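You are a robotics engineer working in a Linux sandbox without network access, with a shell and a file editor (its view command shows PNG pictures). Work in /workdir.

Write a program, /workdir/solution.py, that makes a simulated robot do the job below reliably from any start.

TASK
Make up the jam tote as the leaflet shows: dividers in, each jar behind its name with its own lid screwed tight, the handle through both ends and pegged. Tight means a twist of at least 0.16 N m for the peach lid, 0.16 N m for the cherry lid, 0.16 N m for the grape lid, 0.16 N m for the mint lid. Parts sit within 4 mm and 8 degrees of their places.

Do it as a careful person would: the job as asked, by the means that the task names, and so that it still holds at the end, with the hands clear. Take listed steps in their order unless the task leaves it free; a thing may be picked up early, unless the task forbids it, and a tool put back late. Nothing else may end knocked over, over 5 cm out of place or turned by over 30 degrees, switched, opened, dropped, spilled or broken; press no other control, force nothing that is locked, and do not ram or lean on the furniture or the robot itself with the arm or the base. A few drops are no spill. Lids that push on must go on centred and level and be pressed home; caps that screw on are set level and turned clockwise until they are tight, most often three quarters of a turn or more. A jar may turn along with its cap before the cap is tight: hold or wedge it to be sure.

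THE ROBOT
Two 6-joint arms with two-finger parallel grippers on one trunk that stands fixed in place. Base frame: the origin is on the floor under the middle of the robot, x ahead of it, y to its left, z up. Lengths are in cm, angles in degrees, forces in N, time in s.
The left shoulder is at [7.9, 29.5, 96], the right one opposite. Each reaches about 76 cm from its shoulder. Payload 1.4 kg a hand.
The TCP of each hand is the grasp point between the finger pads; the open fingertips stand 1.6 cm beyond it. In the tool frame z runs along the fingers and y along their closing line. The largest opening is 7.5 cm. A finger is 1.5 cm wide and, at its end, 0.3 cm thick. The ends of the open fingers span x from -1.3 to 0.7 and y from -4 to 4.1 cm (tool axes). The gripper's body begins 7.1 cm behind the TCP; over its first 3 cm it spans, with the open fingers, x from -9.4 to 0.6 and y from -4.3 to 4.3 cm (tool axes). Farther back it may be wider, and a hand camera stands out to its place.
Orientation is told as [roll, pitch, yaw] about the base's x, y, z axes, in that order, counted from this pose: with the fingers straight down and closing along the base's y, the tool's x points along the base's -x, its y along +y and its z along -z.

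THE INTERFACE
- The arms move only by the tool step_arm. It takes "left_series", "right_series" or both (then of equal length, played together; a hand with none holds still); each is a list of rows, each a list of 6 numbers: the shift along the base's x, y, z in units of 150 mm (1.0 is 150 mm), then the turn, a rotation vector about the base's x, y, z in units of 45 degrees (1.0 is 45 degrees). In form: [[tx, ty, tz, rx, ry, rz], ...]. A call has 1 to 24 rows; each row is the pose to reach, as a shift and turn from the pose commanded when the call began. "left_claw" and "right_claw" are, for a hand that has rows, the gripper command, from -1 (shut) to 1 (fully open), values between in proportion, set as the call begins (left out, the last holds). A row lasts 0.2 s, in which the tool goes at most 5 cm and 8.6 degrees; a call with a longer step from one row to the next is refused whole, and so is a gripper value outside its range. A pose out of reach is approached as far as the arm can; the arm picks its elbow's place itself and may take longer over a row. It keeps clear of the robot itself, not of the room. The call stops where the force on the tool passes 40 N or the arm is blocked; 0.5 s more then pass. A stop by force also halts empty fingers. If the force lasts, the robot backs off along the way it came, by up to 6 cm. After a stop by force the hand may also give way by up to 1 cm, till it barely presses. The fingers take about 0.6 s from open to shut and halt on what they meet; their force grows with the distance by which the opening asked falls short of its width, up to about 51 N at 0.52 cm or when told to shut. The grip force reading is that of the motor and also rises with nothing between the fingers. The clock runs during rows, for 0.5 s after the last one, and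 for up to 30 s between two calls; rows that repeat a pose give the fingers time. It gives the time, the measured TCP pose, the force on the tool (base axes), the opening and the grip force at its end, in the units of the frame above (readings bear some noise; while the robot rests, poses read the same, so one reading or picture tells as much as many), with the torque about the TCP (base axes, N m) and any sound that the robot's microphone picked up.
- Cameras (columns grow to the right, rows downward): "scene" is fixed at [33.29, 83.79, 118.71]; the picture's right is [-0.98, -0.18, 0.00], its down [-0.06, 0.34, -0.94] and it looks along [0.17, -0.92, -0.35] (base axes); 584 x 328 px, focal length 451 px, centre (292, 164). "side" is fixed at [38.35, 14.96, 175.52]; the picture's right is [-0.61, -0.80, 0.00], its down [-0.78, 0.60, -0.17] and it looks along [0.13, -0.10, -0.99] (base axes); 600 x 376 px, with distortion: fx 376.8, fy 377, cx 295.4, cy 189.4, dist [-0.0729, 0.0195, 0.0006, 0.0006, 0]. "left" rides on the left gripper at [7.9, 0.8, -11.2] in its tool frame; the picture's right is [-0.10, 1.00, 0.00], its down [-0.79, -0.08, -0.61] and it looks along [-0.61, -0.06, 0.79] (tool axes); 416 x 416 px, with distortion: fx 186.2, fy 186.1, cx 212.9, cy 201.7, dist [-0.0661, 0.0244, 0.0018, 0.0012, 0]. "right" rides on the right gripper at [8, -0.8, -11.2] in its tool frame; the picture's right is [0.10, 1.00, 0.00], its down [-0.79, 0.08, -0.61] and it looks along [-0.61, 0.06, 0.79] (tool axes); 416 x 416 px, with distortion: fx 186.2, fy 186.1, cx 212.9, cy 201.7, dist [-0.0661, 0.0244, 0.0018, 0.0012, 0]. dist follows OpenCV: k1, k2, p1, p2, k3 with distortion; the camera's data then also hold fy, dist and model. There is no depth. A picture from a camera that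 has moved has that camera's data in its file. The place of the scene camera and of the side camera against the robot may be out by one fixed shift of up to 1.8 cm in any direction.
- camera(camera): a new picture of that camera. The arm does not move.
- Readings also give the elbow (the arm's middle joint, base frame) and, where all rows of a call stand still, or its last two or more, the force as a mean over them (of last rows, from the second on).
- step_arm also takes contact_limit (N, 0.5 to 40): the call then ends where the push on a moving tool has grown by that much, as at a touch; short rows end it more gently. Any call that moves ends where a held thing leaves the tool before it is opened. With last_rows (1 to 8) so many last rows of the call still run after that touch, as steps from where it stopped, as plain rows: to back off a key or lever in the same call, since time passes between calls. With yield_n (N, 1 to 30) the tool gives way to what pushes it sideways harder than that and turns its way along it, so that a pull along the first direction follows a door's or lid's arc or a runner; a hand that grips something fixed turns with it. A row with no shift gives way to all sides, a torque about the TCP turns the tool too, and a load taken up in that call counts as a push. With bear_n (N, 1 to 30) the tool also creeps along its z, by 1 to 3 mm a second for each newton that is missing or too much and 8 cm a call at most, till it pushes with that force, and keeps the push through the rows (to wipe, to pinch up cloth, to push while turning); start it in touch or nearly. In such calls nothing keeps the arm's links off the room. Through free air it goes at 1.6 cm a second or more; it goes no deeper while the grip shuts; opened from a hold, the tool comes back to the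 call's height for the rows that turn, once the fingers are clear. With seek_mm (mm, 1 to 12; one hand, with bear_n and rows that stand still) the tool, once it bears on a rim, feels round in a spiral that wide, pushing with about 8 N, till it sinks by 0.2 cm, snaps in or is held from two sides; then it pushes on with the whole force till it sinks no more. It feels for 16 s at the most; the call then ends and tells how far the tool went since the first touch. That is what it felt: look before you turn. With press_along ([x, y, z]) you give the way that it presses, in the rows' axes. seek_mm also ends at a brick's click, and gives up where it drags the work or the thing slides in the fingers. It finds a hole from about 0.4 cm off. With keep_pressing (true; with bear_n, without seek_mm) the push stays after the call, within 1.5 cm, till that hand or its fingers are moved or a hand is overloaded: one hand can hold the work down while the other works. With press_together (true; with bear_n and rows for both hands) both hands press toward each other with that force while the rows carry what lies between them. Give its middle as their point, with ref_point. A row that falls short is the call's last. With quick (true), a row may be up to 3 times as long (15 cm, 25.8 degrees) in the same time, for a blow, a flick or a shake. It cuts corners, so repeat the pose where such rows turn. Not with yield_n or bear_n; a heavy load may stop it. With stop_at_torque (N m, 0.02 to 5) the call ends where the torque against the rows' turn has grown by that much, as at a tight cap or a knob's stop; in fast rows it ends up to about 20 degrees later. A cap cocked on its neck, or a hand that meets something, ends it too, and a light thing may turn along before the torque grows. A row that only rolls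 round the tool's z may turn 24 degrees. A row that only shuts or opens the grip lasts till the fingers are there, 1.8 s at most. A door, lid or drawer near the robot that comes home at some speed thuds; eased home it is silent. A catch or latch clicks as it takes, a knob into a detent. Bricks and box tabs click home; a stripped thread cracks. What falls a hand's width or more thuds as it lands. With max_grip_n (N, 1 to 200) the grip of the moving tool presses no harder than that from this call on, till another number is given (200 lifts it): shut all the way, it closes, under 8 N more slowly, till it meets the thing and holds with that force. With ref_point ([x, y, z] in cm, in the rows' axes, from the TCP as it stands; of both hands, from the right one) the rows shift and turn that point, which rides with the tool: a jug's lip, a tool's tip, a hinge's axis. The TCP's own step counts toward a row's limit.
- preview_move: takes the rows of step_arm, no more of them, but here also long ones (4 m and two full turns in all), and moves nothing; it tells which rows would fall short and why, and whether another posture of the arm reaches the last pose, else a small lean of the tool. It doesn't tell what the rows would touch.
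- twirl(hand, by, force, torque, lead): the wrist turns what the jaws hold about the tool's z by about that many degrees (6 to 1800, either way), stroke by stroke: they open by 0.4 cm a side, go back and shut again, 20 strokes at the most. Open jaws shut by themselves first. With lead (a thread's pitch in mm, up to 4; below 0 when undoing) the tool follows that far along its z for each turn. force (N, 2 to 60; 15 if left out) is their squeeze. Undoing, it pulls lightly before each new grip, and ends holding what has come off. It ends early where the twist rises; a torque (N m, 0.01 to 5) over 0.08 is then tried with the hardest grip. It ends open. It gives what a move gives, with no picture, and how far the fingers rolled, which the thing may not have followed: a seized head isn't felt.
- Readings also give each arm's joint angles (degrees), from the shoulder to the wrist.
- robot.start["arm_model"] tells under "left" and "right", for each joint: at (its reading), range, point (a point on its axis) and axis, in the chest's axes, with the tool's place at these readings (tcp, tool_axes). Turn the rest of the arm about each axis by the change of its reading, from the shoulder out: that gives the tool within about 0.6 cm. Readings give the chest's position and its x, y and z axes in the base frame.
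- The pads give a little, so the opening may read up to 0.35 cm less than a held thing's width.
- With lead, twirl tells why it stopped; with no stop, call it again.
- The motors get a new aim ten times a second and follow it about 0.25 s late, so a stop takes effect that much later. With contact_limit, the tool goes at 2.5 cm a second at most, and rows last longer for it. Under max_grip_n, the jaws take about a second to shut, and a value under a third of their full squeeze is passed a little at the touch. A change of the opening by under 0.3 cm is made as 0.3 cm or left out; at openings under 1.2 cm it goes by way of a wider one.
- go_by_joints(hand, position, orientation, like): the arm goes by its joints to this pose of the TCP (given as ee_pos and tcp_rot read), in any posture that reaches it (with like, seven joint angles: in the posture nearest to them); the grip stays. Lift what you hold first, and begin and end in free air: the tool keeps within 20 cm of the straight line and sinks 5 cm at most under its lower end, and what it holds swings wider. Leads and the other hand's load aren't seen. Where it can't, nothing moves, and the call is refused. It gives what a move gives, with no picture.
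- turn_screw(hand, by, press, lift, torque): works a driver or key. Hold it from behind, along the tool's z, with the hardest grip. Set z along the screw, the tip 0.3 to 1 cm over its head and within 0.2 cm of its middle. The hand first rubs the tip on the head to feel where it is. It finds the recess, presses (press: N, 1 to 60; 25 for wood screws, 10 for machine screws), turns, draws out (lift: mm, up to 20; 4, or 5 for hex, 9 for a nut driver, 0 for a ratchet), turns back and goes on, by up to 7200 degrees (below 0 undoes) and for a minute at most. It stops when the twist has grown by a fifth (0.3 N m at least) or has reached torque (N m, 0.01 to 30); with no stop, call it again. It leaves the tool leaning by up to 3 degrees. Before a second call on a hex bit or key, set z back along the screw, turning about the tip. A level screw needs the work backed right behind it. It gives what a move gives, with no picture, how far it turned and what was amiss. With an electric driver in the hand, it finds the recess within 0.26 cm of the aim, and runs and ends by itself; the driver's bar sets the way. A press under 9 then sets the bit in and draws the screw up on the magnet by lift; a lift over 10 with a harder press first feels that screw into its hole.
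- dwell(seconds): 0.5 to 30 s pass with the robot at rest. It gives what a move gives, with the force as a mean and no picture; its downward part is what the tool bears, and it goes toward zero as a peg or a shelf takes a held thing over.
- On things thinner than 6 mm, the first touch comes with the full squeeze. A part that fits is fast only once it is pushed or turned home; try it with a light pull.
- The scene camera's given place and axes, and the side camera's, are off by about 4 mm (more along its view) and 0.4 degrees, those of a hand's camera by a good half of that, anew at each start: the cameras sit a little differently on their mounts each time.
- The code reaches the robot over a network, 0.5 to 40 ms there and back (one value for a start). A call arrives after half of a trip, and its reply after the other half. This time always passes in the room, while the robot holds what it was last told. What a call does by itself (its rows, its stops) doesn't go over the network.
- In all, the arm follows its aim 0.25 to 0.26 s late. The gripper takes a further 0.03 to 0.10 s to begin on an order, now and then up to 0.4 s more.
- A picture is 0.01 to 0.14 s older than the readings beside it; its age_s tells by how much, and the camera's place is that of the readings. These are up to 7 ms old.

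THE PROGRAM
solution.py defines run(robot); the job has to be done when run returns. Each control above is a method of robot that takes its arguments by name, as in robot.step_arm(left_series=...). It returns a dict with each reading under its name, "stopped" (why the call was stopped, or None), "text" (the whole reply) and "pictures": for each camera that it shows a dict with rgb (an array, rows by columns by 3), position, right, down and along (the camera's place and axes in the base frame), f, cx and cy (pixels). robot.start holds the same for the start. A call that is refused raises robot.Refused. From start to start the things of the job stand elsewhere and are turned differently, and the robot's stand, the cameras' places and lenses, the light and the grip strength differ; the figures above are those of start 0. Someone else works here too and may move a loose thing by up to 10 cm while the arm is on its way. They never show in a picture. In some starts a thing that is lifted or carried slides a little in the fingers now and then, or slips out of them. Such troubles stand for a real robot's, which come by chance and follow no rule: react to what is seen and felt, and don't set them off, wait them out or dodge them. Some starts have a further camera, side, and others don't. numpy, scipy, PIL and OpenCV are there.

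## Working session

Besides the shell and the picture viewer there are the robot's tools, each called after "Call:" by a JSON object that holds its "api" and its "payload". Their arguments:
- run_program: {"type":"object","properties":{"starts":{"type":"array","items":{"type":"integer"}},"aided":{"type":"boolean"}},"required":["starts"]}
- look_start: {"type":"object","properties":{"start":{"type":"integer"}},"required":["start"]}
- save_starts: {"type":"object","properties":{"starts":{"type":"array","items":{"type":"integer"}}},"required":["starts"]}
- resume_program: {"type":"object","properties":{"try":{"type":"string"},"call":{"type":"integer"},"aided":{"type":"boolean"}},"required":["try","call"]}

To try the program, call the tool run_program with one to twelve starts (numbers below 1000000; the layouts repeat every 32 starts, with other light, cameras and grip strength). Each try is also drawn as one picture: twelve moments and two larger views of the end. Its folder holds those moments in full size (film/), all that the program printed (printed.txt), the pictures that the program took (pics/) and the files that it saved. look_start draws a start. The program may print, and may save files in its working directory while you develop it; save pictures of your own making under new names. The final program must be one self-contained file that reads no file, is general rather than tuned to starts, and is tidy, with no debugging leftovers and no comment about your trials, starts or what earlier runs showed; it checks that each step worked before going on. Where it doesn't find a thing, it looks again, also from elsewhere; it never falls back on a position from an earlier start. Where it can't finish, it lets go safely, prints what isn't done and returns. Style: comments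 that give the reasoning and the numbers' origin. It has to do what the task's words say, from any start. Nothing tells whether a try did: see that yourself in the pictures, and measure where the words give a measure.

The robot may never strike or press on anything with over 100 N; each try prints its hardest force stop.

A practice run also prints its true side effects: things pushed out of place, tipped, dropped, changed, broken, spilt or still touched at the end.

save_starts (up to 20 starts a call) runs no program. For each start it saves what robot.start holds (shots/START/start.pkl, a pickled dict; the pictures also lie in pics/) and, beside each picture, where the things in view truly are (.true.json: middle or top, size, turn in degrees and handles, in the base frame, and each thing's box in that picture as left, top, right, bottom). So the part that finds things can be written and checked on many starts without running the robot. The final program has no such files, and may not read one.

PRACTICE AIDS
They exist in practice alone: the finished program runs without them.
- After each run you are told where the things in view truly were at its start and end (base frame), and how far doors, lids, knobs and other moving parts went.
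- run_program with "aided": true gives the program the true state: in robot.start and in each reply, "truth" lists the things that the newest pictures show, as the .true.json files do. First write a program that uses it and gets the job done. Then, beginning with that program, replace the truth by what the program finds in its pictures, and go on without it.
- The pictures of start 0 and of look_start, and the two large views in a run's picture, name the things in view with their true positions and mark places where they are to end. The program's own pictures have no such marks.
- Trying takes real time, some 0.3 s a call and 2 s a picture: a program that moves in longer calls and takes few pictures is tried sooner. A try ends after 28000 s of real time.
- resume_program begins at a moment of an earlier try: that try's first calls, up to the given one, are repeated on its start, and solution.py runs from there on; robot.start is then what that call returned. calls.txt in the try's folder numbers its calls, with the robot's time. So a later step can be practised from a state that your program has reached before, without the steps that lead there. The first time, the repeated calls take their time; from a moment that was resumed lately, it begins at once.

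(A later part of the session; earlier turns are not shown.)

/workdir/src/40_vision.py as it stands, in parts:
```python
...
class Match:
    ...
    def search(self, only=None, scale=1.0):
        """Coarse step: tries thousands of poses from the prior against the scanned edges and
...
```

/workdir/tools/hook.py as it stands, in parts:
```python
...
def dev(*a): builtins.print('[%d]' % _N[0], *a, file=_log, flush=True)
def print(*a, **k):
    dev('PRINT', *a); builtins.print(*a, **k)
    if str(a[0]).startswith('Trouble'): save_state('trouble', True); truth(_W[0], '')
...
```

```bash
cd /workdir && cat > tools/cent.py <<'EOF'
import sys,re,glob,numpy as np
CY=dict(peach=7.95,cherry=2.65,grape=-2.65,mint=-7.95)
for f in sorted(glob.glob('/workdir/runs/%s_start*/dev.txt'%sys.argv[1])):
    out={}; cur=None
    for l in open(f):
        m=re.match(r'\[\d+\] turner (\w+) (\w+) (\d+) (\S+) (\S+)',l)
        if m: cur=m[1]; out[cur]=['%s%s %s>%s'%(m[2][0],m[3],m[4],m[5])]
        m=re.search(r'(stroke total|centred).*?\[\s*(\S+)\s+(\S+?)\s*\].*REL \S+ \S+ \[(\S+), (\S+), \S+\] \S+ \S+ \[\(\[(\S+), (\S+), \S+\], (\S+)\)',l)
        if m and cur:
            a=np.radians(float(m[8])+90); d=np.array([float(m[4])-float(m[6]),float(m[5])-float(m[7])])
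            s='(%.2f %.2f|%.1f %.1f)'%(float(m[2]),float(m[3]),d[0]*np.cos(a)+d[1]*np.sin(a),-d[0]*np.sin(a)+d[1]*np.cos(a)-CY[cur])
            if m[1]=='centred': out[cur].append(s)
            else: out[cur][1:]=[s]
    for k,v in out.items():
        if len(v)>2: print(f.split('start')[1][:3],k[:2],*v)
EOF
python3 tools/cent.py 044; grep -n "CELL_Y\|^JAR_R\|LID_R\b.*=\|WALL_\w* *[,=]\|POST_IN *[,=]" src/30_things.py | head
```

```text
128 pe r50 70.0>50.0 (-0.22 -0.26|-0.3 -0.4) (-0.22 -0.25|-0.3 -0.4) (-0.14 -0.28|-0.2 -0.4) (-0.11 -0.28|-0.2 -0.4) (-0.19 -0.23|-0.3 -0.3)
132 pe r45 75.0>47.5 (-0.21 -0.26|-0.2 -0.4) (-0.05 -0.28|-0.1 -0.4) (-0.18 -0.13|-0.2 -0.2)
132 mi l55 -50.0>-70.0 (0.28 0.28|0.2 0.4) (0.01 0.04|-0.1 0.0)
132 gr l50 -17.5>-75.0 (-0.19 0.22|-0.2 0.3) (-0.23 0.11|-0.3 0.1) (-0.10 0.21|-0.1 0.3)
132 ch r40 72.5>37.5 (-0.26 -0.24|-0.3 -0.3) (0.05 -0.25|0.1 -0.3) (-0.14 -0.03|-0.1 -0.1)
133 pe r45 75.0>47.5 (-0.23 -0.27|-0.2 -0.2) (-0.10 -0.26|0.0 -0.2) (-0.10 -0.26|-0.1 -0.2) (-0.12 -0.26|-0.1 -0.2) (-0.14 -0.19|-0.2 -0.2)
133 mi l55 -50.0>-70.0 (0.21 0.17|0.2 0.1) (-0.09 -0.06|0.0 -0.0)
133 ch r40 70.0>32.5 (-0.23 -0.17|-0.3 -0.3) (-0.10 -0.20|-0.2 -0.3)
136 pe r50 72.5>47.5 (-0.25 -0.25|-0.1 -0.4) (0.02 -0.25|0.1 -0.4) (-0.18 -0.22|-0.1 -0.2) (-0.15 -0.23|0.0 -0.4) (-0.16 -0.30|-0.1 -0.4)
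136 ch r40 72.5>35.0 (-0.24 -0.17|-0.2 -0.4) (-0.05 -0.20|0.0 -0.2)
138 pe r45 75.0>50.0 (-0.27 -0.28|-0.3 -0.4) (0.05 -0.28|0.0 -0.4) (-0.14 -0.08|-0.2 -0.2)
138 mi r45 -50.0>-67.5 (-0.21 0.21|-0.3 0.2) (-0.23 0.21|-0.2 0.2) (-0.14 0.28|-0.1 0.2) (-0.20 0.23|-0.2 0.2) (-0.19 0.28|-0.2 0.2)
139 pe r45 75.0>47.5 (-0.24 -0.25|-0.3 -0.4) (-0.09 -0.27|-0.1 -0.4) (-0.08 -0.29|-0.1 -0.4) (-0.13 -0.26|-0.2 -0.4) (-0.15 -0.25|-0.2 -0.4)
139 mi l55 -50.0>-70.0 (0.30 0.16|0.2 0.2) (0.21 0.06|0.1 0.1)
139 ch r40 72.5>32.5 (-0.22 -0.23|-0.3 -0.2) (-0.20 -0.22|-0.3 -0.2) (-0.21 -0.22|-0.3 -0.2) (-0.16 -0.22|-0.2 -0.2) (-0.19 -0.20|-0.2 -0.1)
141 pe r55 70.0>55.0 (-0.17 -0.24|-0.2 -0.4) (-0.09 -0.26|-0.1 -0.4) (-0.16 -0.22|-0.1 -0.3) (-0.07 -0.25|-0.1 -0.4) (-0.22 -0.18|-0.2 -0.3)
141 mi l45 -47.5>-75.0 (0.25 0.11|0.3 0.0) (0.11 0.07|0.2 0.0)
141 ch l30 -37.5>-85.0 (-0.15 0.30|-0.1 0.4) (-0.21 0.23|-0.2 0.3) (-0.16 0.23|-0.2 0.4) (-0.28 0.24|-0.2 0.3) (-0.17 0.27|-0.1 0.4)
142 pe r50 70.0>47.5 (-0.23 -0.24|-0.2 -0.2) (-0.17 -0.24|-0.2 -0.2) (-0.22 -0.24|-0.2 -0.2) (-0.05 -0.25|0.0 -0.2) (-0.14 -0.28|-0.1 -0.2)
143 pe r45 75.0>52.5 (-0.24 -0.27|-0.2 -0.3) (-0.20 -0.30|-0.2 -0.3) (-0.11 -0.27|-0.1 -0.3) (-0.21 -0.31|-0.2 -0.3) (-0.23 -0.27|-0.2 -0.3)
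145 pe r45 75.0>50.0 (-0.21 -0.27|-0.3 -0.4) (-0.12 -0.26|-0.2 -0.4) (-0.23 -0.18|-0.3 -0.2) (-0.15 -0.25|-0.2 -0.4) (-0.14 -0.24|-0.2 -0.4)
146 pe r50 70.0>50.0 (-0.17 -0.30|-0.2 -0.4) (-0.12 -0.33|-0.2 -0.4) (-0.26 -0.24|-0.3 -0.3) (-0.23 -0.25|-0.3 -0.3) (-0.18 -0.31|-0.2 -0.4)
146 gr l45 0.0>-70.0 (-0.26 0.17|-0.2 0.1) (-0.26 -0.02|-0.2 -0.1) (-0.06 0.12|0.0 0.0)
157 pe r45 75.0>50.0 (-0.23 -0.28|-0.3 -0.3) (-0.12 -0.30|-0.1 -0.3) (-0.20 -0.25|-0.2 -0.3) (-0.15 -0.27|-0.2 -0.3) (-0.22 -0.22|-0.2 -0.3)
8:CELL_Y = dict(zip(FLAVOURS, (7.95, 2.65, -2.65, -7.95)))
10:FLOOR_Z, WALL_Z, POST_Z = 0.6, 3.8, 12.6
11:POST_IN, POST_OUT = 10.4, 11.2
15:JAR_R, JAR_H, LID_R, LID_H = 2.2, 5.2, 2.3, 1.2
27:        end = (k * POST_IN, k * POST_OUT)
34:        for y in ((-POST_IN, -5.6), pm(5.0), (5.6, POST_IN)):  # the slots lie between these
```

```bash
cd /workdir && sed -n '/^\[57[0-9]\]/,/^\[59[0-9]\] stroke/p' runs/044_start138/dev.txt | cut -c1-250 | head -24; cat src/70_world.py
```

```text
[570] look True 0.6s l 0.81/791 [0.01 0.01 0.02] r 0.81/1428 [ 0.03  0.03 -0.14] | grape jar 0.00/0 [ 0.07 -0.   -0.    0.   -0.07  0.03] | grape lid 0.68/134 [ 0.12  0.03  0.08 -0.61 -0.33  0.04]
[570] STATE set-the-grape-lid-on
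[572] travel calls 2 0.0s left at [-23.58  39.2   26.2 ] course -8 tilt 15 q [ -0. -96.  89.  82.   1.  10.] err [ 0.01 -0.12 -0.04]
[573] travel calls 1 0.0s right at [-0.16 -3.19 13.08] course 92 tilt 25 q [ 17. -32.  26.  84. -26. -75.] err [-0.07 -0.07 -0.05]
[574] look True 0.3s r 0.82/1077 [-0.26 -0.14 -0.08] | tote 0.84/382 [ 0.08  0.   -0.01 -0.15  0.33 -0.08]
[576] travel calls 2 0.0s left at [-7.39  7.66 12.19] course -140 tilt 23 q [-43. -51.  69.  48.  -4.  99.] err [ 0.04  0.09 -0.08]
[578] look True 0.6s l 0.81/962 [0.03 0.   0.02] r 0.81/1081 [-0.04  0.02 -0.  ] | grape jar 0.00/0 [-0.03  0.02 -0.02 -0.05 -0.03  0.04] | grape lid 0.74/87 [-0.03  0.02 -0.03 -0.09 -0.03  0.05]
[582] look True 0.6s l 0.79/816 [0.01 0.01 0.  ] r 0.85/988 [0.06 0.01 0.05] | grape jar 0.00/0 [ 0.01  0.01 -0.   -0.1  -0.13 -0.07] | grape lid 0.60/56 [-0.    0.02 -0.01 -0.17 -0.16 -0.07]
[582] turner grape right 25 92.5 35.0 REL 56.0 -117.0 [55.8, -11.8, 78.0] 80.6 0 [([55.8, -9.1, 81.1], -91.0)]
[584] settle calls 2 0.0s (True, array([-0.03, -0.02, -0.1 , -0.17,  0.2 ,  0.08]))
[590] look True 0.7s l 0.81/803 [ 0.02  0.03 -0.  ] r 0.86/966 [-0.04 -0.01  0.01] | grape jar 0.00/0 [-0.13 -0.23 -0.    0.06 -0.16 -0.05] | grape lid 0.53/57 [-0.15 -0.25  0.01  0.03 -0.17 -0.05]
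[590] stroke total 58 + 0 z 4.59 [-0.17 -0.24] (0.532382124120051, 57) REL 12.0 -128.0 [55.6, -12.1, 78.0] 80.6 0 [([55.8, -9.1, 81.1], -91.0)]


# ---------------------------------------------------------------- what lies where

BOARD_HEIGHT = 74.8  # of its top above the floor; the match with the pictures settles the rest
GRID = 0.3  # cm per cell of the maps in which things are searched for


class Thing:
    """A loose part. It rides on its parent: the tote, a jar, the bar, a hand, or nothing."""

    def __init__(self, name, shape, colour, yaws, weight, solid=None):
        self.name, self.shape, self.colour, self.yaws, self.solid = name, shape, colour, yaws, solid or shape
        self.weight = weight  # N, as the arms' sag shows it
        self.parent = self.local = self.rest = None  # rest: how it lay before it was taken
        self.support = 0.0, 0
        self.last = None  # where it was when it got lost
        self.astray = False  # it did not show where it should
        self.missed = False  # a search for it was in vain
        self.handled = False  # only then may it be in the tote, or have fallen over
        self.shunned = []  # (arm, tool axes) of grips that have failed on it
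        self.turned = self.tightened = 0.0  # of a lid: the degrees made down its thread, and beyond
        self.tight = False

    @property
    def T(self):
        return self.parent.T @ self.local if self.parent else self.local

    def put(self, T, parent=None, cm=(0.3, 0.3, 0.02), degrees=(0.2, 0.2, 3)):
        """Sets its pose, and how unsure that is along and about its own axes, the third taken upright."""
        self.parent, self.local = parent, inv(parent.T) @ T if parent else T
        spread = both(align(EZ, T[2, :3])) * np.r_[cm, np.multiply(degrees, DEG)]
        spread[5] *= 1 if len(self.yaws) > 1 else 0.01  # a round thing's turn does not show
        self.cov = self.play = spread @ spread.T + 1e-12 * np.eye(6)
        self.astray = self.missed = False

    def lose(self):
        self.last, self.parent, self.local = self.T, None, None

    def disturb(self, share=1.0):
        self.cov = self.cov + share ** 2 * self.play

    def rides_on(self, what):
        return self.parent is what or isinstance(self.parent, Thing) and self.parent.rides_on(what)

    def seen_from(self, host):
        """Its pose in the frame of something that it rides on, or is."""
        return np.eye(4) if self is host else self.parent.seen_from(host) @ self.local

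    def doubt(self, wide):
        return Free(self.T[:3, 3], both(self.T) @ np.linalg.cholesky(self.cov + wide ** 2 * self.play))


def resting(thing, R):
    """The pose of a thing with axes R that rests on the board, its middle over the origin."""
    x, y, _ = R @ thing.solid.middle
    return pose((-x, -y, -(np.vstack(thing.solid.corners) @ R[2]).min()), R)


def colour_map(views, colours, z, xs, ys, scene=()):
    """A map of how much the plane at height z looks like any of some colours, averaged over the views.
    Cells that no view shows, being out of frame or behind the scene, read as undecided, and so do
    those whose colour is that of the known thing beyond them."""
    points = np.stack(np.broadcast_arrays(xs[None], ys[:, None], z), -1).reshape(-1, 3)
    total, weight = np.full(len(points), 0.03), np.full(len(points), 0.15)
    for picture, camera, hands in views:
        local = apply(inv(camera), points)
        pixels = picture.project(local)
        seen = picture.inside(pixels)
        tint = chroma(picture.colours(pixels.reshape(len(ys), -1, 2))).reshape(-1, 2)[seen]
        far, material = cast(list(scene) + hands, camera, unit(local[seen]))[:2]
        like = np.max([likeness(tint, CHROMA[MATERIAL[colour]]) for colour in colours], 0)
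        counts = (far > np.linalg.norm(local[seen], axis=1) - 0.2) * (1 - like * (material != UNKNOWN) * likeness(tint, CHROMA[material]))
        total[seen] += counts * like * counts
        weight[seen] += counts
    return (total / weight).reshape(len(ys), -1).astype(np.float32)


def best_places(image, xs, ys, shape, attitude, yaws, count):
    """The (merit, pose) at which a shape's outline, seen from above, is best filled in a colour map."""
    step, found = xs[1] - xs[0], []
    n = int((shape.radius * 2 + 1.5) / step)
    for yaw in yaws:
        T = flat(0, 0, yaw) @ attitude
        corners = apply(T, np.vstack(shape.corners))[:, :2]
        outline = cv2.convexHull(np.rint(8 * (corners / step + n)).astype(np.int32))
        inner = cv2.fillConvexPoly(np.zeros((2 * n + 1,) * 2, np.float32), outline, 1, shift=3)
        ring = cv2.dilate(inner, np.ones((9, 9))) - cv2.dilate(inner, np.ones((3, 3)))
        merit = cv2.filter2D(image, -1, inner / inner.sum() - 0.9 * ring / ring.sum(), borderType=cv2.BORDER_REPLICATE)
        peaks = np.argwhere(merit == cv2.dilate(merit, np.ones((7, 7))))
        for i, j in peaks[np.argsort(-merit[tuple(peaks.T)])[:count]]:
            found.append((float(merit[i, j]), shifted(T, (xs[j], ys[i], 0))))
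    best = []
    for merit, T in sorted(found, key=lambda f: -f[0]):
        if all(norm(apply(T, shape.middle) - apply(U, shape.middle)) > 1.5 for _, U in best):
            best.append((merit, T))
    return best[:count]


def find_board(pictures):
    """The board's pose in the base frame, to a centimetre or two, from its blue."""
    views = [(p, p.told, []) for p in pictures]
    xs, ys = np.arange(25, 100, 0.8), np.arange(-60, 60, 0.8)
    image = colour_map(views, ["board"], BOARD_HEIGHT, xs, ys)
    return best_places(image, xs, ys, BOARD, pose((0, 0, BOARD_HEIGHT)), np.arange(-30, 31, 2), 1)[0][1]


def hand_shapes(gap):
    return [(FINGERS[k], pose((0, k * gap / 2, 0))) for k in (-1, 1)] + [(PALM, np.eye(4))]


class World:
    def __init__(self, robot):
        self.robot = robot
        self.arms = self.left, self.right = Arm(robot, "left"), Arm(robot, "right")
        self.left.other, self.right.other = self.right, self.left
        self.tote = Thing("tote", TOTE, "wood", np.arange(-60, 61, 6), 2.0)
        self.bar = Thing("handle", BAR, "walnut", np.arange(-90, 90, 3), 0.35)
        self.dividers = [Thing("divider", DIVIDER, "walnut", np.arange(-90, 90, 15), 0.07) for _ in SLOT_Y]
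        self.pegs = [Thing("peg", PEG, "peg", [0], 0.02) for _ in range(2)]
        self.jars = {f: Thing(f + " jar", JARS[f], f + " jam", [0], 1.05, GLASS) for f in FLAVOURS}
        self.lids = {f: Thing(f + " lid", LIDS[f], f, [0], 0.13) for f in FLAVOURS}
        self.things = [self.tote, self.bar, *self.jars.values(), *self.lids.values(), *self.dividers, *self.pegs]
        self.views = []  # recent pictures, with their cameras' true poses and the hands in them

    @property
    def known(self):
        return [t for t in self.things if t.local is not None]

    def with_riders(self, thing):
        return [t for t in self.things if t is thing or t.rides_on(thing)]

    def shapes(self, skip=()):
        return [(BOARD, np.eye(4))] + [(t.shape, t.T) for t in self.known if t not in skip]

    def hands(self):
        return [(shape, arm.T @ T) for arm in self.arms for shape, T in hand_shapes(arm.gap)]

    def compare(self, arms, pictures, known, focus, wide, scatter=0):
        """Matches pictures with the model, the loose things in `focus` being `wide` times less sure.
        With `scatter`, the match starts from a random guess of the hands' poses."""
        doubts = {arm: arm.doubt() for arm in self.arms}
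        for arm in arms:
            doubts[arm].z = scatter * RNG.normal(size=6)
        doubts.update({t: t.doubt(wide * (t in focus and not isinstance(t.parent, Thing))) for t in known})
        chain = lambda owner: (chain(getattr(owner, "parent", None)) + [doubts[owner]]) if owner else []
        capped = [lid.parent for lid in self.lids.values()]  # a lid shows far better than its jar
        things = [Placed(t.shape, t.T, chain(t), t, t not in capped) for t in known]
        hands = [Placed(shape, a.T @ T, chain(a), measure=False) for a in self.arms for shape, T in hand_shapes(a.gap)]
        match = Match([(Placed(picture, arm.T @ arm.mount, chain(arm)), [Placed(BOARD, np.eye(4)), *things, *hands])
                       for arm, picture in zip(arms, pictures)])
        for arm in arms:
            match.search([doubts[arm]], 2.5 if wide > 3 else 1.0)
        for thing in focus:
            match.search([doubts[thing]])
        return match.refine(), doubts, sorted(things, key=lambda placed: len(placed.chain))

    def best_match(self, arms, pictures, known, focus):
        """Compares ever more widely till all fits. None if the pictures do not fit at all."""
        if not known:  # at first the readings may be so far off that a single match goes astray
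            trials = [self.compare(arms, pictures, [], [], 0, scatter) for scatter in np.linspace(0, 1.8, 24)]
            best = max(trials, key=lambda trial: trial[0].support()[0])
            return best if best[0].support()[0] > 0.52 and best[0].support()[1] > 80 else None
        best, best_merit, focus = None, -np.inf, [t for t in focus if t in known]
        for wide in (0, 2, 5):
            trial = self.compare(arms, pictures, known, focus, wide)
            fits = [trial[0].support(view=k) for k in range(len(arms))]
            shares = [share for share, count in fits + [trial[0].support(t) for t in focus] if count >= 12]
            if all(share > 0.4 and count > 40 for share, count in fits):
                if sum(shares) > best_merit + 0.1:  # a wider search has to fit clearly better
                    best, best_merit = trial, sum(shares)
                if min(shares) > 0.47:
                    break
        return best

    def look(self, *arms, focus=()):
        """Takes a picture with each arm's camera and brings hands and things into line with it.
        Things in `focus` are searched for nearby. False if nothing fits."""
        pictures, tote = [arm.picture() for arm in arms], self.tote
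        for thing in self.known:
            thing.disturb(0.15)
        best = self.best_match(arms, pictures, self.known, focus)
        share, count = best[0].support(tote) if best else (0, np.inf)
        if tote.local is not None and share < 0.3 and count > 60:  # a tote that has moved would spoil the fit
            moved = self.with_riders(tote)
            best = self.best_match(arms, pictures, [t for t in self.known if t not in moved], focus)
            for thing in moved if best else ():
                thing.support, tote.astray = (0.0, 0), True
        if best is None:
            return False
        self.match, doubts, things = best
        for arm in self.arms:
            arm.learn(doubts[arm])
        for placed in things:
            thing, T = placed.name, placed.T
            thing.local = inv(thing.parent.T) @ T if thing.parent else T
            thing.cov = both(T).T @ doubts[thing].cov @ both(T)
            thing.support = self.match.support(thing)
            if thing.support[1] >= 25:
                thing.astray = thing.support[0] < 0.2
        self.views = self.views[-5:] + [(picture, arm.T @ arm.mount, self.hands()) for arm, picture in zip(arms, pictures)]
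        return True

    def align_camera(self, arm, pictures):
        """Corrects a camera's place on its hand from where the open fingers show."""
        free = Free(arm.mount[:3, 3], np.diag([0.2] * 3 + [0.2 * DEG] * 3))
        hand = [Placed(shape, T, measure=shape is not PALM) for shape, T in hand_shapes(arm.gap)]
        match = Match([(Placed(picture, arm.mount, [free]), hand) for picture in pictures])
        match.search()
        if match.refine().support()[0] > 0.3:
            arm.mount = free.motion() @ arm.mount

    # -- finding things

    def attitudes(self, thing):
        """The ways in which a thing may rest on the board."""
        falls = thing in self.pegs or thing.handled and thing in [*self.dividers, *self.jars.values()]
        return [resting(thing, R) for R in [np.eye(3), turn(EX, 90)][:1 + falls]]

    def seats(self, thing):
        """The places that are made for a thing, on the board and in the tote, as (host, position)."""
        tote, flavour = self.tote, thing.name.split()[0]
        if thing in self.pegs:
            seats = [(None, (-10.5, y, 0.2)) for y in (-3.8, -8.2)] + [(self.bar, (0, y, PEG_Z)) for y in pm(PEG_Y)]
        elif thing in self.dividers:
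            seats = [(None, (STAND_X, y, 0)) for y in STAND_Y] + [(tote, (0, y, FLOOR_Z)) for y in SLOT_Y]
        elif thing is self.bar:
            seats = [(None, (11.5, -4, 1.8)), (tote, (0, 0, HOLE_Z - 0.1))]
        elif thing in self.jars.values():
            seats = [(tote, (0, CELL_Y[flavour], FLOOR_Z))]
        else:
            seats = [] if thing is tote else [(self.jars[flavour], (0, 0, z)) for z in (LID_REST, LID_SEAT)]
        return [(host, p) for host, p in seats if host is None or thing.handled and host.local is not None]

    def fit(self, thing, T, views, cm, degrees):
        """Matches a thing near a pose. Gives the share of its edges found, their number, and the pose."""
        upright = T[2, 2] > 0.7
        lean = 5 if thing in self.pegs and upright else 0.3
        yaw = 0.01 if upright and len(thing.yaws) == 1 else degrees
        free = Free(apply(T, thing.shape.middle), np.diag([cm, cm, 0.03, lean * DEG, lean * DEG, yaw * DEG]))
        group = self.with_riders(thing)
        placed = [Placed(t.shape, T @ t.seen_from(thing), [free], t, t is thing or t.shape in LIDS.values()) for t in group]
        rest = self.shapes(group)
        match = Match([(Placed(picture, camera), placed + [Placed(*s, measure=False) for s in rest + hands])
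                       for picture, camera, hands in views])
        match.search()
        return (*match.refine().support(), free.motion() @ T)

    def find(self, thing, views):
        """Searches the views for a thing and takes the best place if its edges are there."""
        xs, ys = np.arange(-24, 22, GRID), np.arange(-36, 36, GRID)
        others = self.with_riders(thing)
        guesses = [(host.T @ pose(p) if host else pose(p), 0.3, 3, host) for host, p in self.seats(thing)]
        for attitude in self.attitudes(thing):
            z = min(apply(attitude, thing.shape.middle + EZ * (thing in self.pegs))[2], 2.6)
            image = colour_map(views, {t.colour for t in others}, z, xs, ys, self.shapes(others))
            yaws = thing.yaws if attitude[2, 2] > 0.7 or len(thing.yaws) > 1 else np.arange(0, 360, 20)
            guesses += [(T, 0.6, (yaws[-1] - yaws[0]) / len(yaws), None)
                        for merit, T in best_places(image, xs, ys, thing.shape, attitude, yaws, 4) if merit > 0.12]
        best, best_merit = None, 0.43  # true places score 0.55 to 0.85, false ones up to 0.35
        inside = np.array([c.mean(0) for c in thing.solid.corners])
        for T, cm, degrees, host in guesses:
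            if (np.abs(T[:2, 3]) > BOARD.high[0, :2]).any():
                T = shifted(T, BOARD.low[0, 2] * EZ)  # on the table beside the board
            share, count, T = self.fit(thing, T, views, cm, degrees)
            points = apply(T, inside)
            taken = any((t.solid.distance(apply(inv(t.T), points), np.ones(len(points))) < 0.1).any()
                        for t in self.known if t not in others and t is not host)
            merit = share * count / (count + 8)
            if merit > best_merit and not taken:
                best, best_merit = (T, host), merit
            if best_merit > 0.65:
                break
        if best is not None:
            thing.put(*best)
            for y in STAND_Y if thing in self.dividers else ():  # a stand keeps a divider straight
                seat = pose((thing.T[0, 3], y, 0))
                if abs(seat[0, 3] - STAND_X) < 2 and np.abs(thing.T - seat).max() < 0.3:
                    thing.put(seat, None, (0.3, 0.05, 0.02), (0.2, 0.2, 0.5))
        return best is not None
```

View /workdir/runs/044_start138/look0626.jpg

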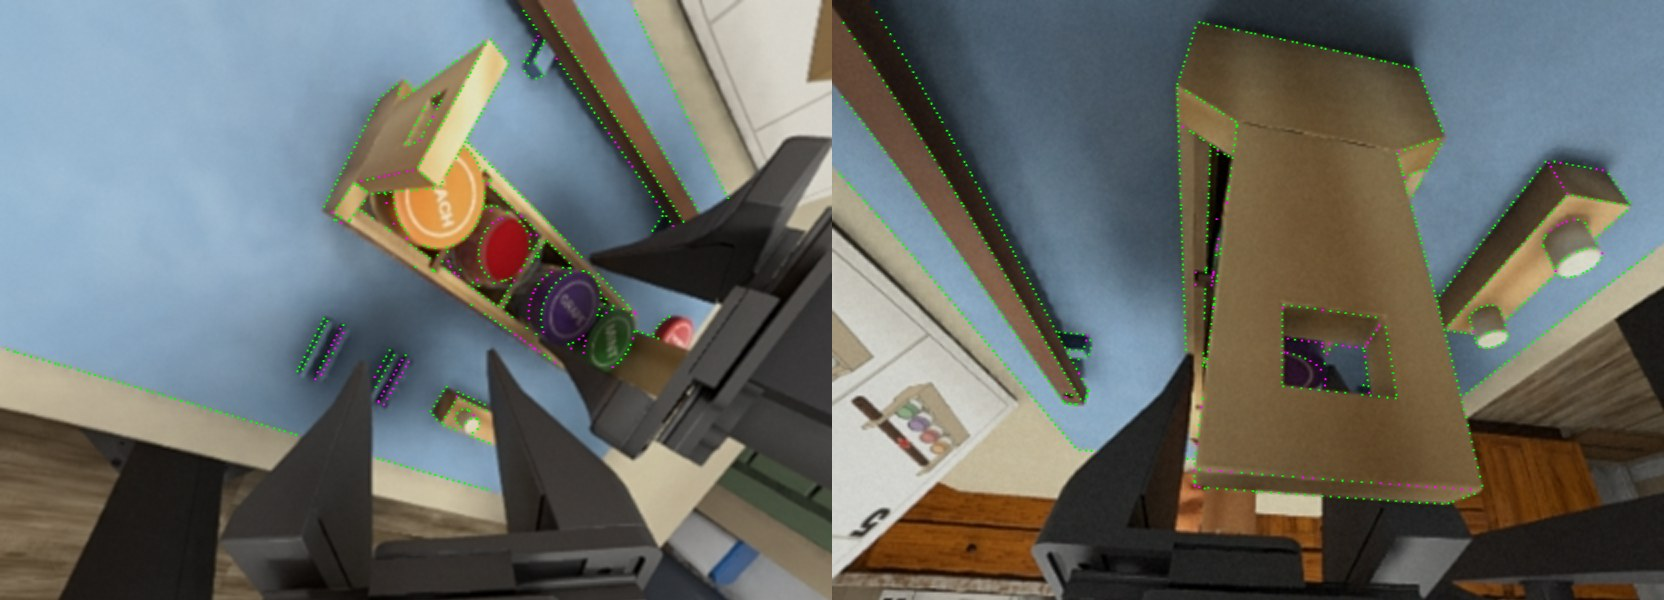

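```bash
cd /workdir; wc -l src/*.py; cat src/87_lids.py
```

```text
   107 src/10_math.py
   140 src/20_shapes.py
   122 src/30_things.py
   284 src/40_vision.py
   105 src/50_kinematics.py
   275 src/60_arm.py
   280 src/70_world.py
   167 src/75_paths.py
   138 src/80_looking.py
   397 src/85_handling.py
   179 src/87_lids.py
   161 src/88_handle.py
   151 src/90_job.py
  2506 total


# ---------------------------------------------------------------- lids
# No hand can reach the tote with its fingers upright, and the posts and neighbours leave little
# room, so a lid is turned in strokes, the slanted hand swinging round it. Fingers cannot get at a jar
# in its cell; pressing it on the tote's floor holds it, with about 0.012 N m for each newton. The
# torque reading is too rough to tell 0.16 N m, so the press sets the twist: a lid is home after 240
# degrees, and then gains 0.011 N m a degree until the jar turns along, at 0.25 to 0.3 N m.

LID_OPENING = 5.3
CATCH_TURN, CATCH_PRESS = 45, 8  # degrees and N: lightly while the thread catches
RUN_TURN, RUN_PRESS = 300, 14  # 240 of thread, and a quarter more for the jar's creeping along
TIGHT_STROKES, TIGHT_PRESS = 5, 26  # each makes 5 to 20 degrees under the full press
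MOST_STROKES = 45
COURSES = np.arange(-180, 180, 2.5)


def lid_grips(courses, tilts):
    """Grips 2 mm short of the lid's middle, which keeps the fingertips off the tote's ends."""
    grips = grips_at((0, 0, 1.05), courses, tilts)
    grips[..., :3, 3] -= 0.2 * unit(grips[..., :3, 2] * (1, 1, 0))
    return grips


def cell(flavour):
    """A jar's place in the tote; at the ends 0.5 mm off the middle, so that its lid clears the post."""
    return pose((0, np.clip(CELL_Y[flavour], -7.9, 7.9), FLOOR_Z))


def arcs(world, arm, flavour):
    """For each tilt, the best range of courses over which a hand can turn a lid: (merit, from, to)."""
    found, skip = [], [world.lids[flavour], world.jars[flavour]]
    at = pose(apply(world.tote.T @ cell(flavour), LID_SEAT * EZ))
    for row in rate(world, arm, at @ lid_grips(COURSES, TILTS), LID_OPENING, skip, 0.4):
        best = -np.inf, 0, 0
        for a, b in np.flatnonzero(np.diff(np.r_[0, row > -np.inf, 0])).reshape(-1, 2):
            for low, high in itertools.combinations(range(a, b), 2):
                if 3 <= high - low <= 28:
                    best = max(best, (np.log(high - low) + 0.4 * row[low:high + 1].min(), COURSES[high], COURSES[low]))
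        found.append(best)
    return np.array(found)


def check_lid(world, flavour):
    """Looks with both cameras whether a lid sits level and centred on its jar, and gives its height."""
    lid, jar = world.lids[flavour], world.jars[flavour]
    for _ in range(2):
        jar.disturb()
        lid.disturb()
        if world.look(*world.arms, focus=[jar, lid]) and seen(lid, 0.3):
            break
        if world.tote.astray:
            raise Trouble("the tote was moved")
        if lid.turned > 2 * CATCH_TURN:  # it is on its thread, and the fingers feel it at each stroke
            return lid.local[2, 3]
    else:
        lid.lose()
        raise Trouble(f"the {lid.name} does not show on its jar")
    if lid.local[2, 3] > LID_REST + 0.2 or angle(lid.T[:3, 2], EZ) > 5:
        lid.put(lid.T, None, [0.1] * 3, [2] * 3)
        raise Trouble(f"the {lid.name} sits askew")
    return lid.local[2, 3]


def set_lid(world, flavour):
    """Sets a lid on its jar."""
    lid, jar = world.lids[flavour], world.jars[flavour]
    arm = place(world, lid, lid_grips(ROUND, TILTS), 2 * LID_R, jar, pose((0, 0, LID_REST)), ROUND,
                JAR_H - LID_REST, (0.08, 0.08, 0.15), (1.2, 1.2, 6))
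    lid.turned = lid.tightened = 0
    withdraw(world, arm)
    lid.put(jar.T @ pose((0, 0, check_lid(world, flavour))), jar, (0.02, 0.02, 0.05), [0.3] * 3)


class Turner:
    """A hand at work on the lid of a jar in the tote, over the arc that suits best."""

    def __init__(self, world, flavour):
        self.world, self.flavour = world, flavour
        self.lid, self.jar = world.lids[flavour], world.jars[flavour]
        options = np.array([arcs(world, arm, flavour) for arm in world.arms])
        which, row = np.unravel_index(options[..., 0].argmax(), options.shape[:2])
        merit, self.start, self.end = options[which, row]
        if merit == -np.inf:
            raise Trouble(f"no room to turn the {self.lid.name}")
        self.arm, self.tilt, self.strokes = world.arms[which], TILTS[row], 0
        self.centre = inv(lid_grips([0], [self.tilt])[0, 0])[:3, 3]  # the lid's, in the tool frame

    def offset(self):
        """From the middle of the cell to the lid, seen from above."""
        return np.clip((self.lid.T - self.world.tote.T @ cell(self.flavour))[:3, 3], -0.4, 0.4) * (1, 1, 0)

    def tool(self, course, follow=1):
        """The tool's pose on a course. Across the fingers it aims at the middle of the cell, so that
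        shutting centres the jar; along them it follows the lid, or else aims at the middle too."""
        ahead, offset = turn(EZ, course)[:, 0], self.offset()
        return pose(self.lid.T[:3, 3] - offset + follow * ahead * (ahead @ offset)) @ lid_grips([course], [self.tilt])[0, 0]

    def straddle(self):
        """Brings the open fingers round the lid, and the other hand's camera to watch."""
        world, arm = self.world, self.arm
        approach(world, arm, self.tool(self.start), LID_OPENING)
        if not confirm(world, arm, world.tote):
            approach(world, arm, self.tool(self.start), LID_OPENING)
        watch(world, arm, [*map(self.tool, np.linspace(self.start, self.end, 4)), arm.T], outline(self.lid.shape, self.lid.T))
        check_lid(world, self.flavour)
        descend(arm, self.tool(self.start))

    def swing(self, course):
        """Takes the open fingers round the lid to a course, and looks. Gives the lid's height."""
        self.arm.follow(self.arm.line(self.tool(course), 1.3, self.centre), hold=2)
        return check_lid(self.world, self.flavour)

    def pinch(self, course):
        if not settle(self.world, self.arm, self.tool(course), GRIP_POINT, (0.25, 0.25, 0.2), (3, 3, 5), 5, [self.jar]):
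            raise Trouble(f"the fingers do not get round the {self.lid.name}")
        self.arm.grip(0)
        if abs(self.arm.gap - 2 * LID_R) > 0.45:
            if self.arm.gap < 2 * LID_R:  # they hold the jar's bare neck, or nothing
                self.lid.lose()
            raise Trouble(f"the fingers missed the {self.lid.name}")

    def release(self):
        tote = self.world.tote
        self.arm.grip(LID_OPENING)
        self.jar.put(tote.T @ cell(self.flavour), tote, (0.15, 0.15, 0.01), [0.2] * 3)
        tote.disturb(0.3)

    def stroke(self, end, shares, presses):
        """Turns the gripped lid clockwise toward a course, row by row by these shares of the way and
        bearing down with these forces. Gives the degrees made."""
        arm, before = self.arm, self.arm.T @ pose(self.centre)
        way = twist(before, self.tool(end, 0) @ pose(self.centre))
        q = arm.solve(np.array([twisted(before, u * way) @ pose(-self.centre) for u in shares]))[0]
        down = -np.outer(presses, EZ)
        arm.follow(q, push=np.c_[down, np.cross(arm.pose(q)[:, :3, :3] @ self.centre, down) / 100], quick=True)
        self.strokes += 1
        if self.strokes > MOST_STROKES:
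            raise Trouble(f"the {self.lid.name} does not turn")
        return -twist(before, arm.T)[5] / DEG

    def run_down(self, press):
        """An even stroke over the whole arc."""
        n = max(6, int((self.start - self.end) / 6) - 1)
        return self.stroke(self.end, np.r_[np.arange(1, n + 1) / n, 1, 1], press * np.r_[0.4, 0.8, np.ones(n - 2), 0.5, 0])

    def tighten(self):
        """A brisk stroke, since an arm that bears down hard for a second is stopped as blocked."""
        return self.stroke(max(self.end, self.start - 26), (0.02, 0.04, 0.1, 0.65, 1, 1, 1),
                           TIGHT_PRESS * np.array([0, 0.5, 1, 1, 1, 0.5, 0]))


def screw_lid(world, flavour):
    """Runs a lid down its thread and tightens it, then shoves the jar to the middle of its cell."""
    turner = Turner(world, flavour)
    turner.straddle()
    lid, height = turner.lid, check_lid(world, flavour)
    dev('turner', flavour, turner.arm.side, turner.tilt, turner.start, turner.end, rel(world, flavour))
    while lid.tightened < TIGHT_STROKES:
        if lid.turned > 2 * RUN_TURN:
            raise Trouble(f"the {lid.name} does not go down its thread")
        turner.pinch(turner.start)
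        if lid.turned < RUN_TURN or height > LID_SEAT + 0.13:
            lid.turned += turner.run_down(CATCH_PRESS if lid.turned < CATCH_TURN else RUN_PRESS)
        else:
            lid.tightened += turner.tighten() > 5
        turner.release()
        height = turner.swing(turner.start)
        dev('stroke total %.0f + %.0f z %.2f' % (lid.turned, lid.tightened, height), turner.offset()[:2], lid.support, rel(world, flavour))
    for course in (turner.start, turner.end) * 2:
        if norm(turner.offset()) < 0.25:
            break
        turner.swing(course)
        turner.pinch(course)
        turner.release()
        check_lid(world, flavour)
        dev('centred', turner.offset()[:2], rel(world, flavour))
    lid.tight = True
    withdraw(world, turner.arm)
```

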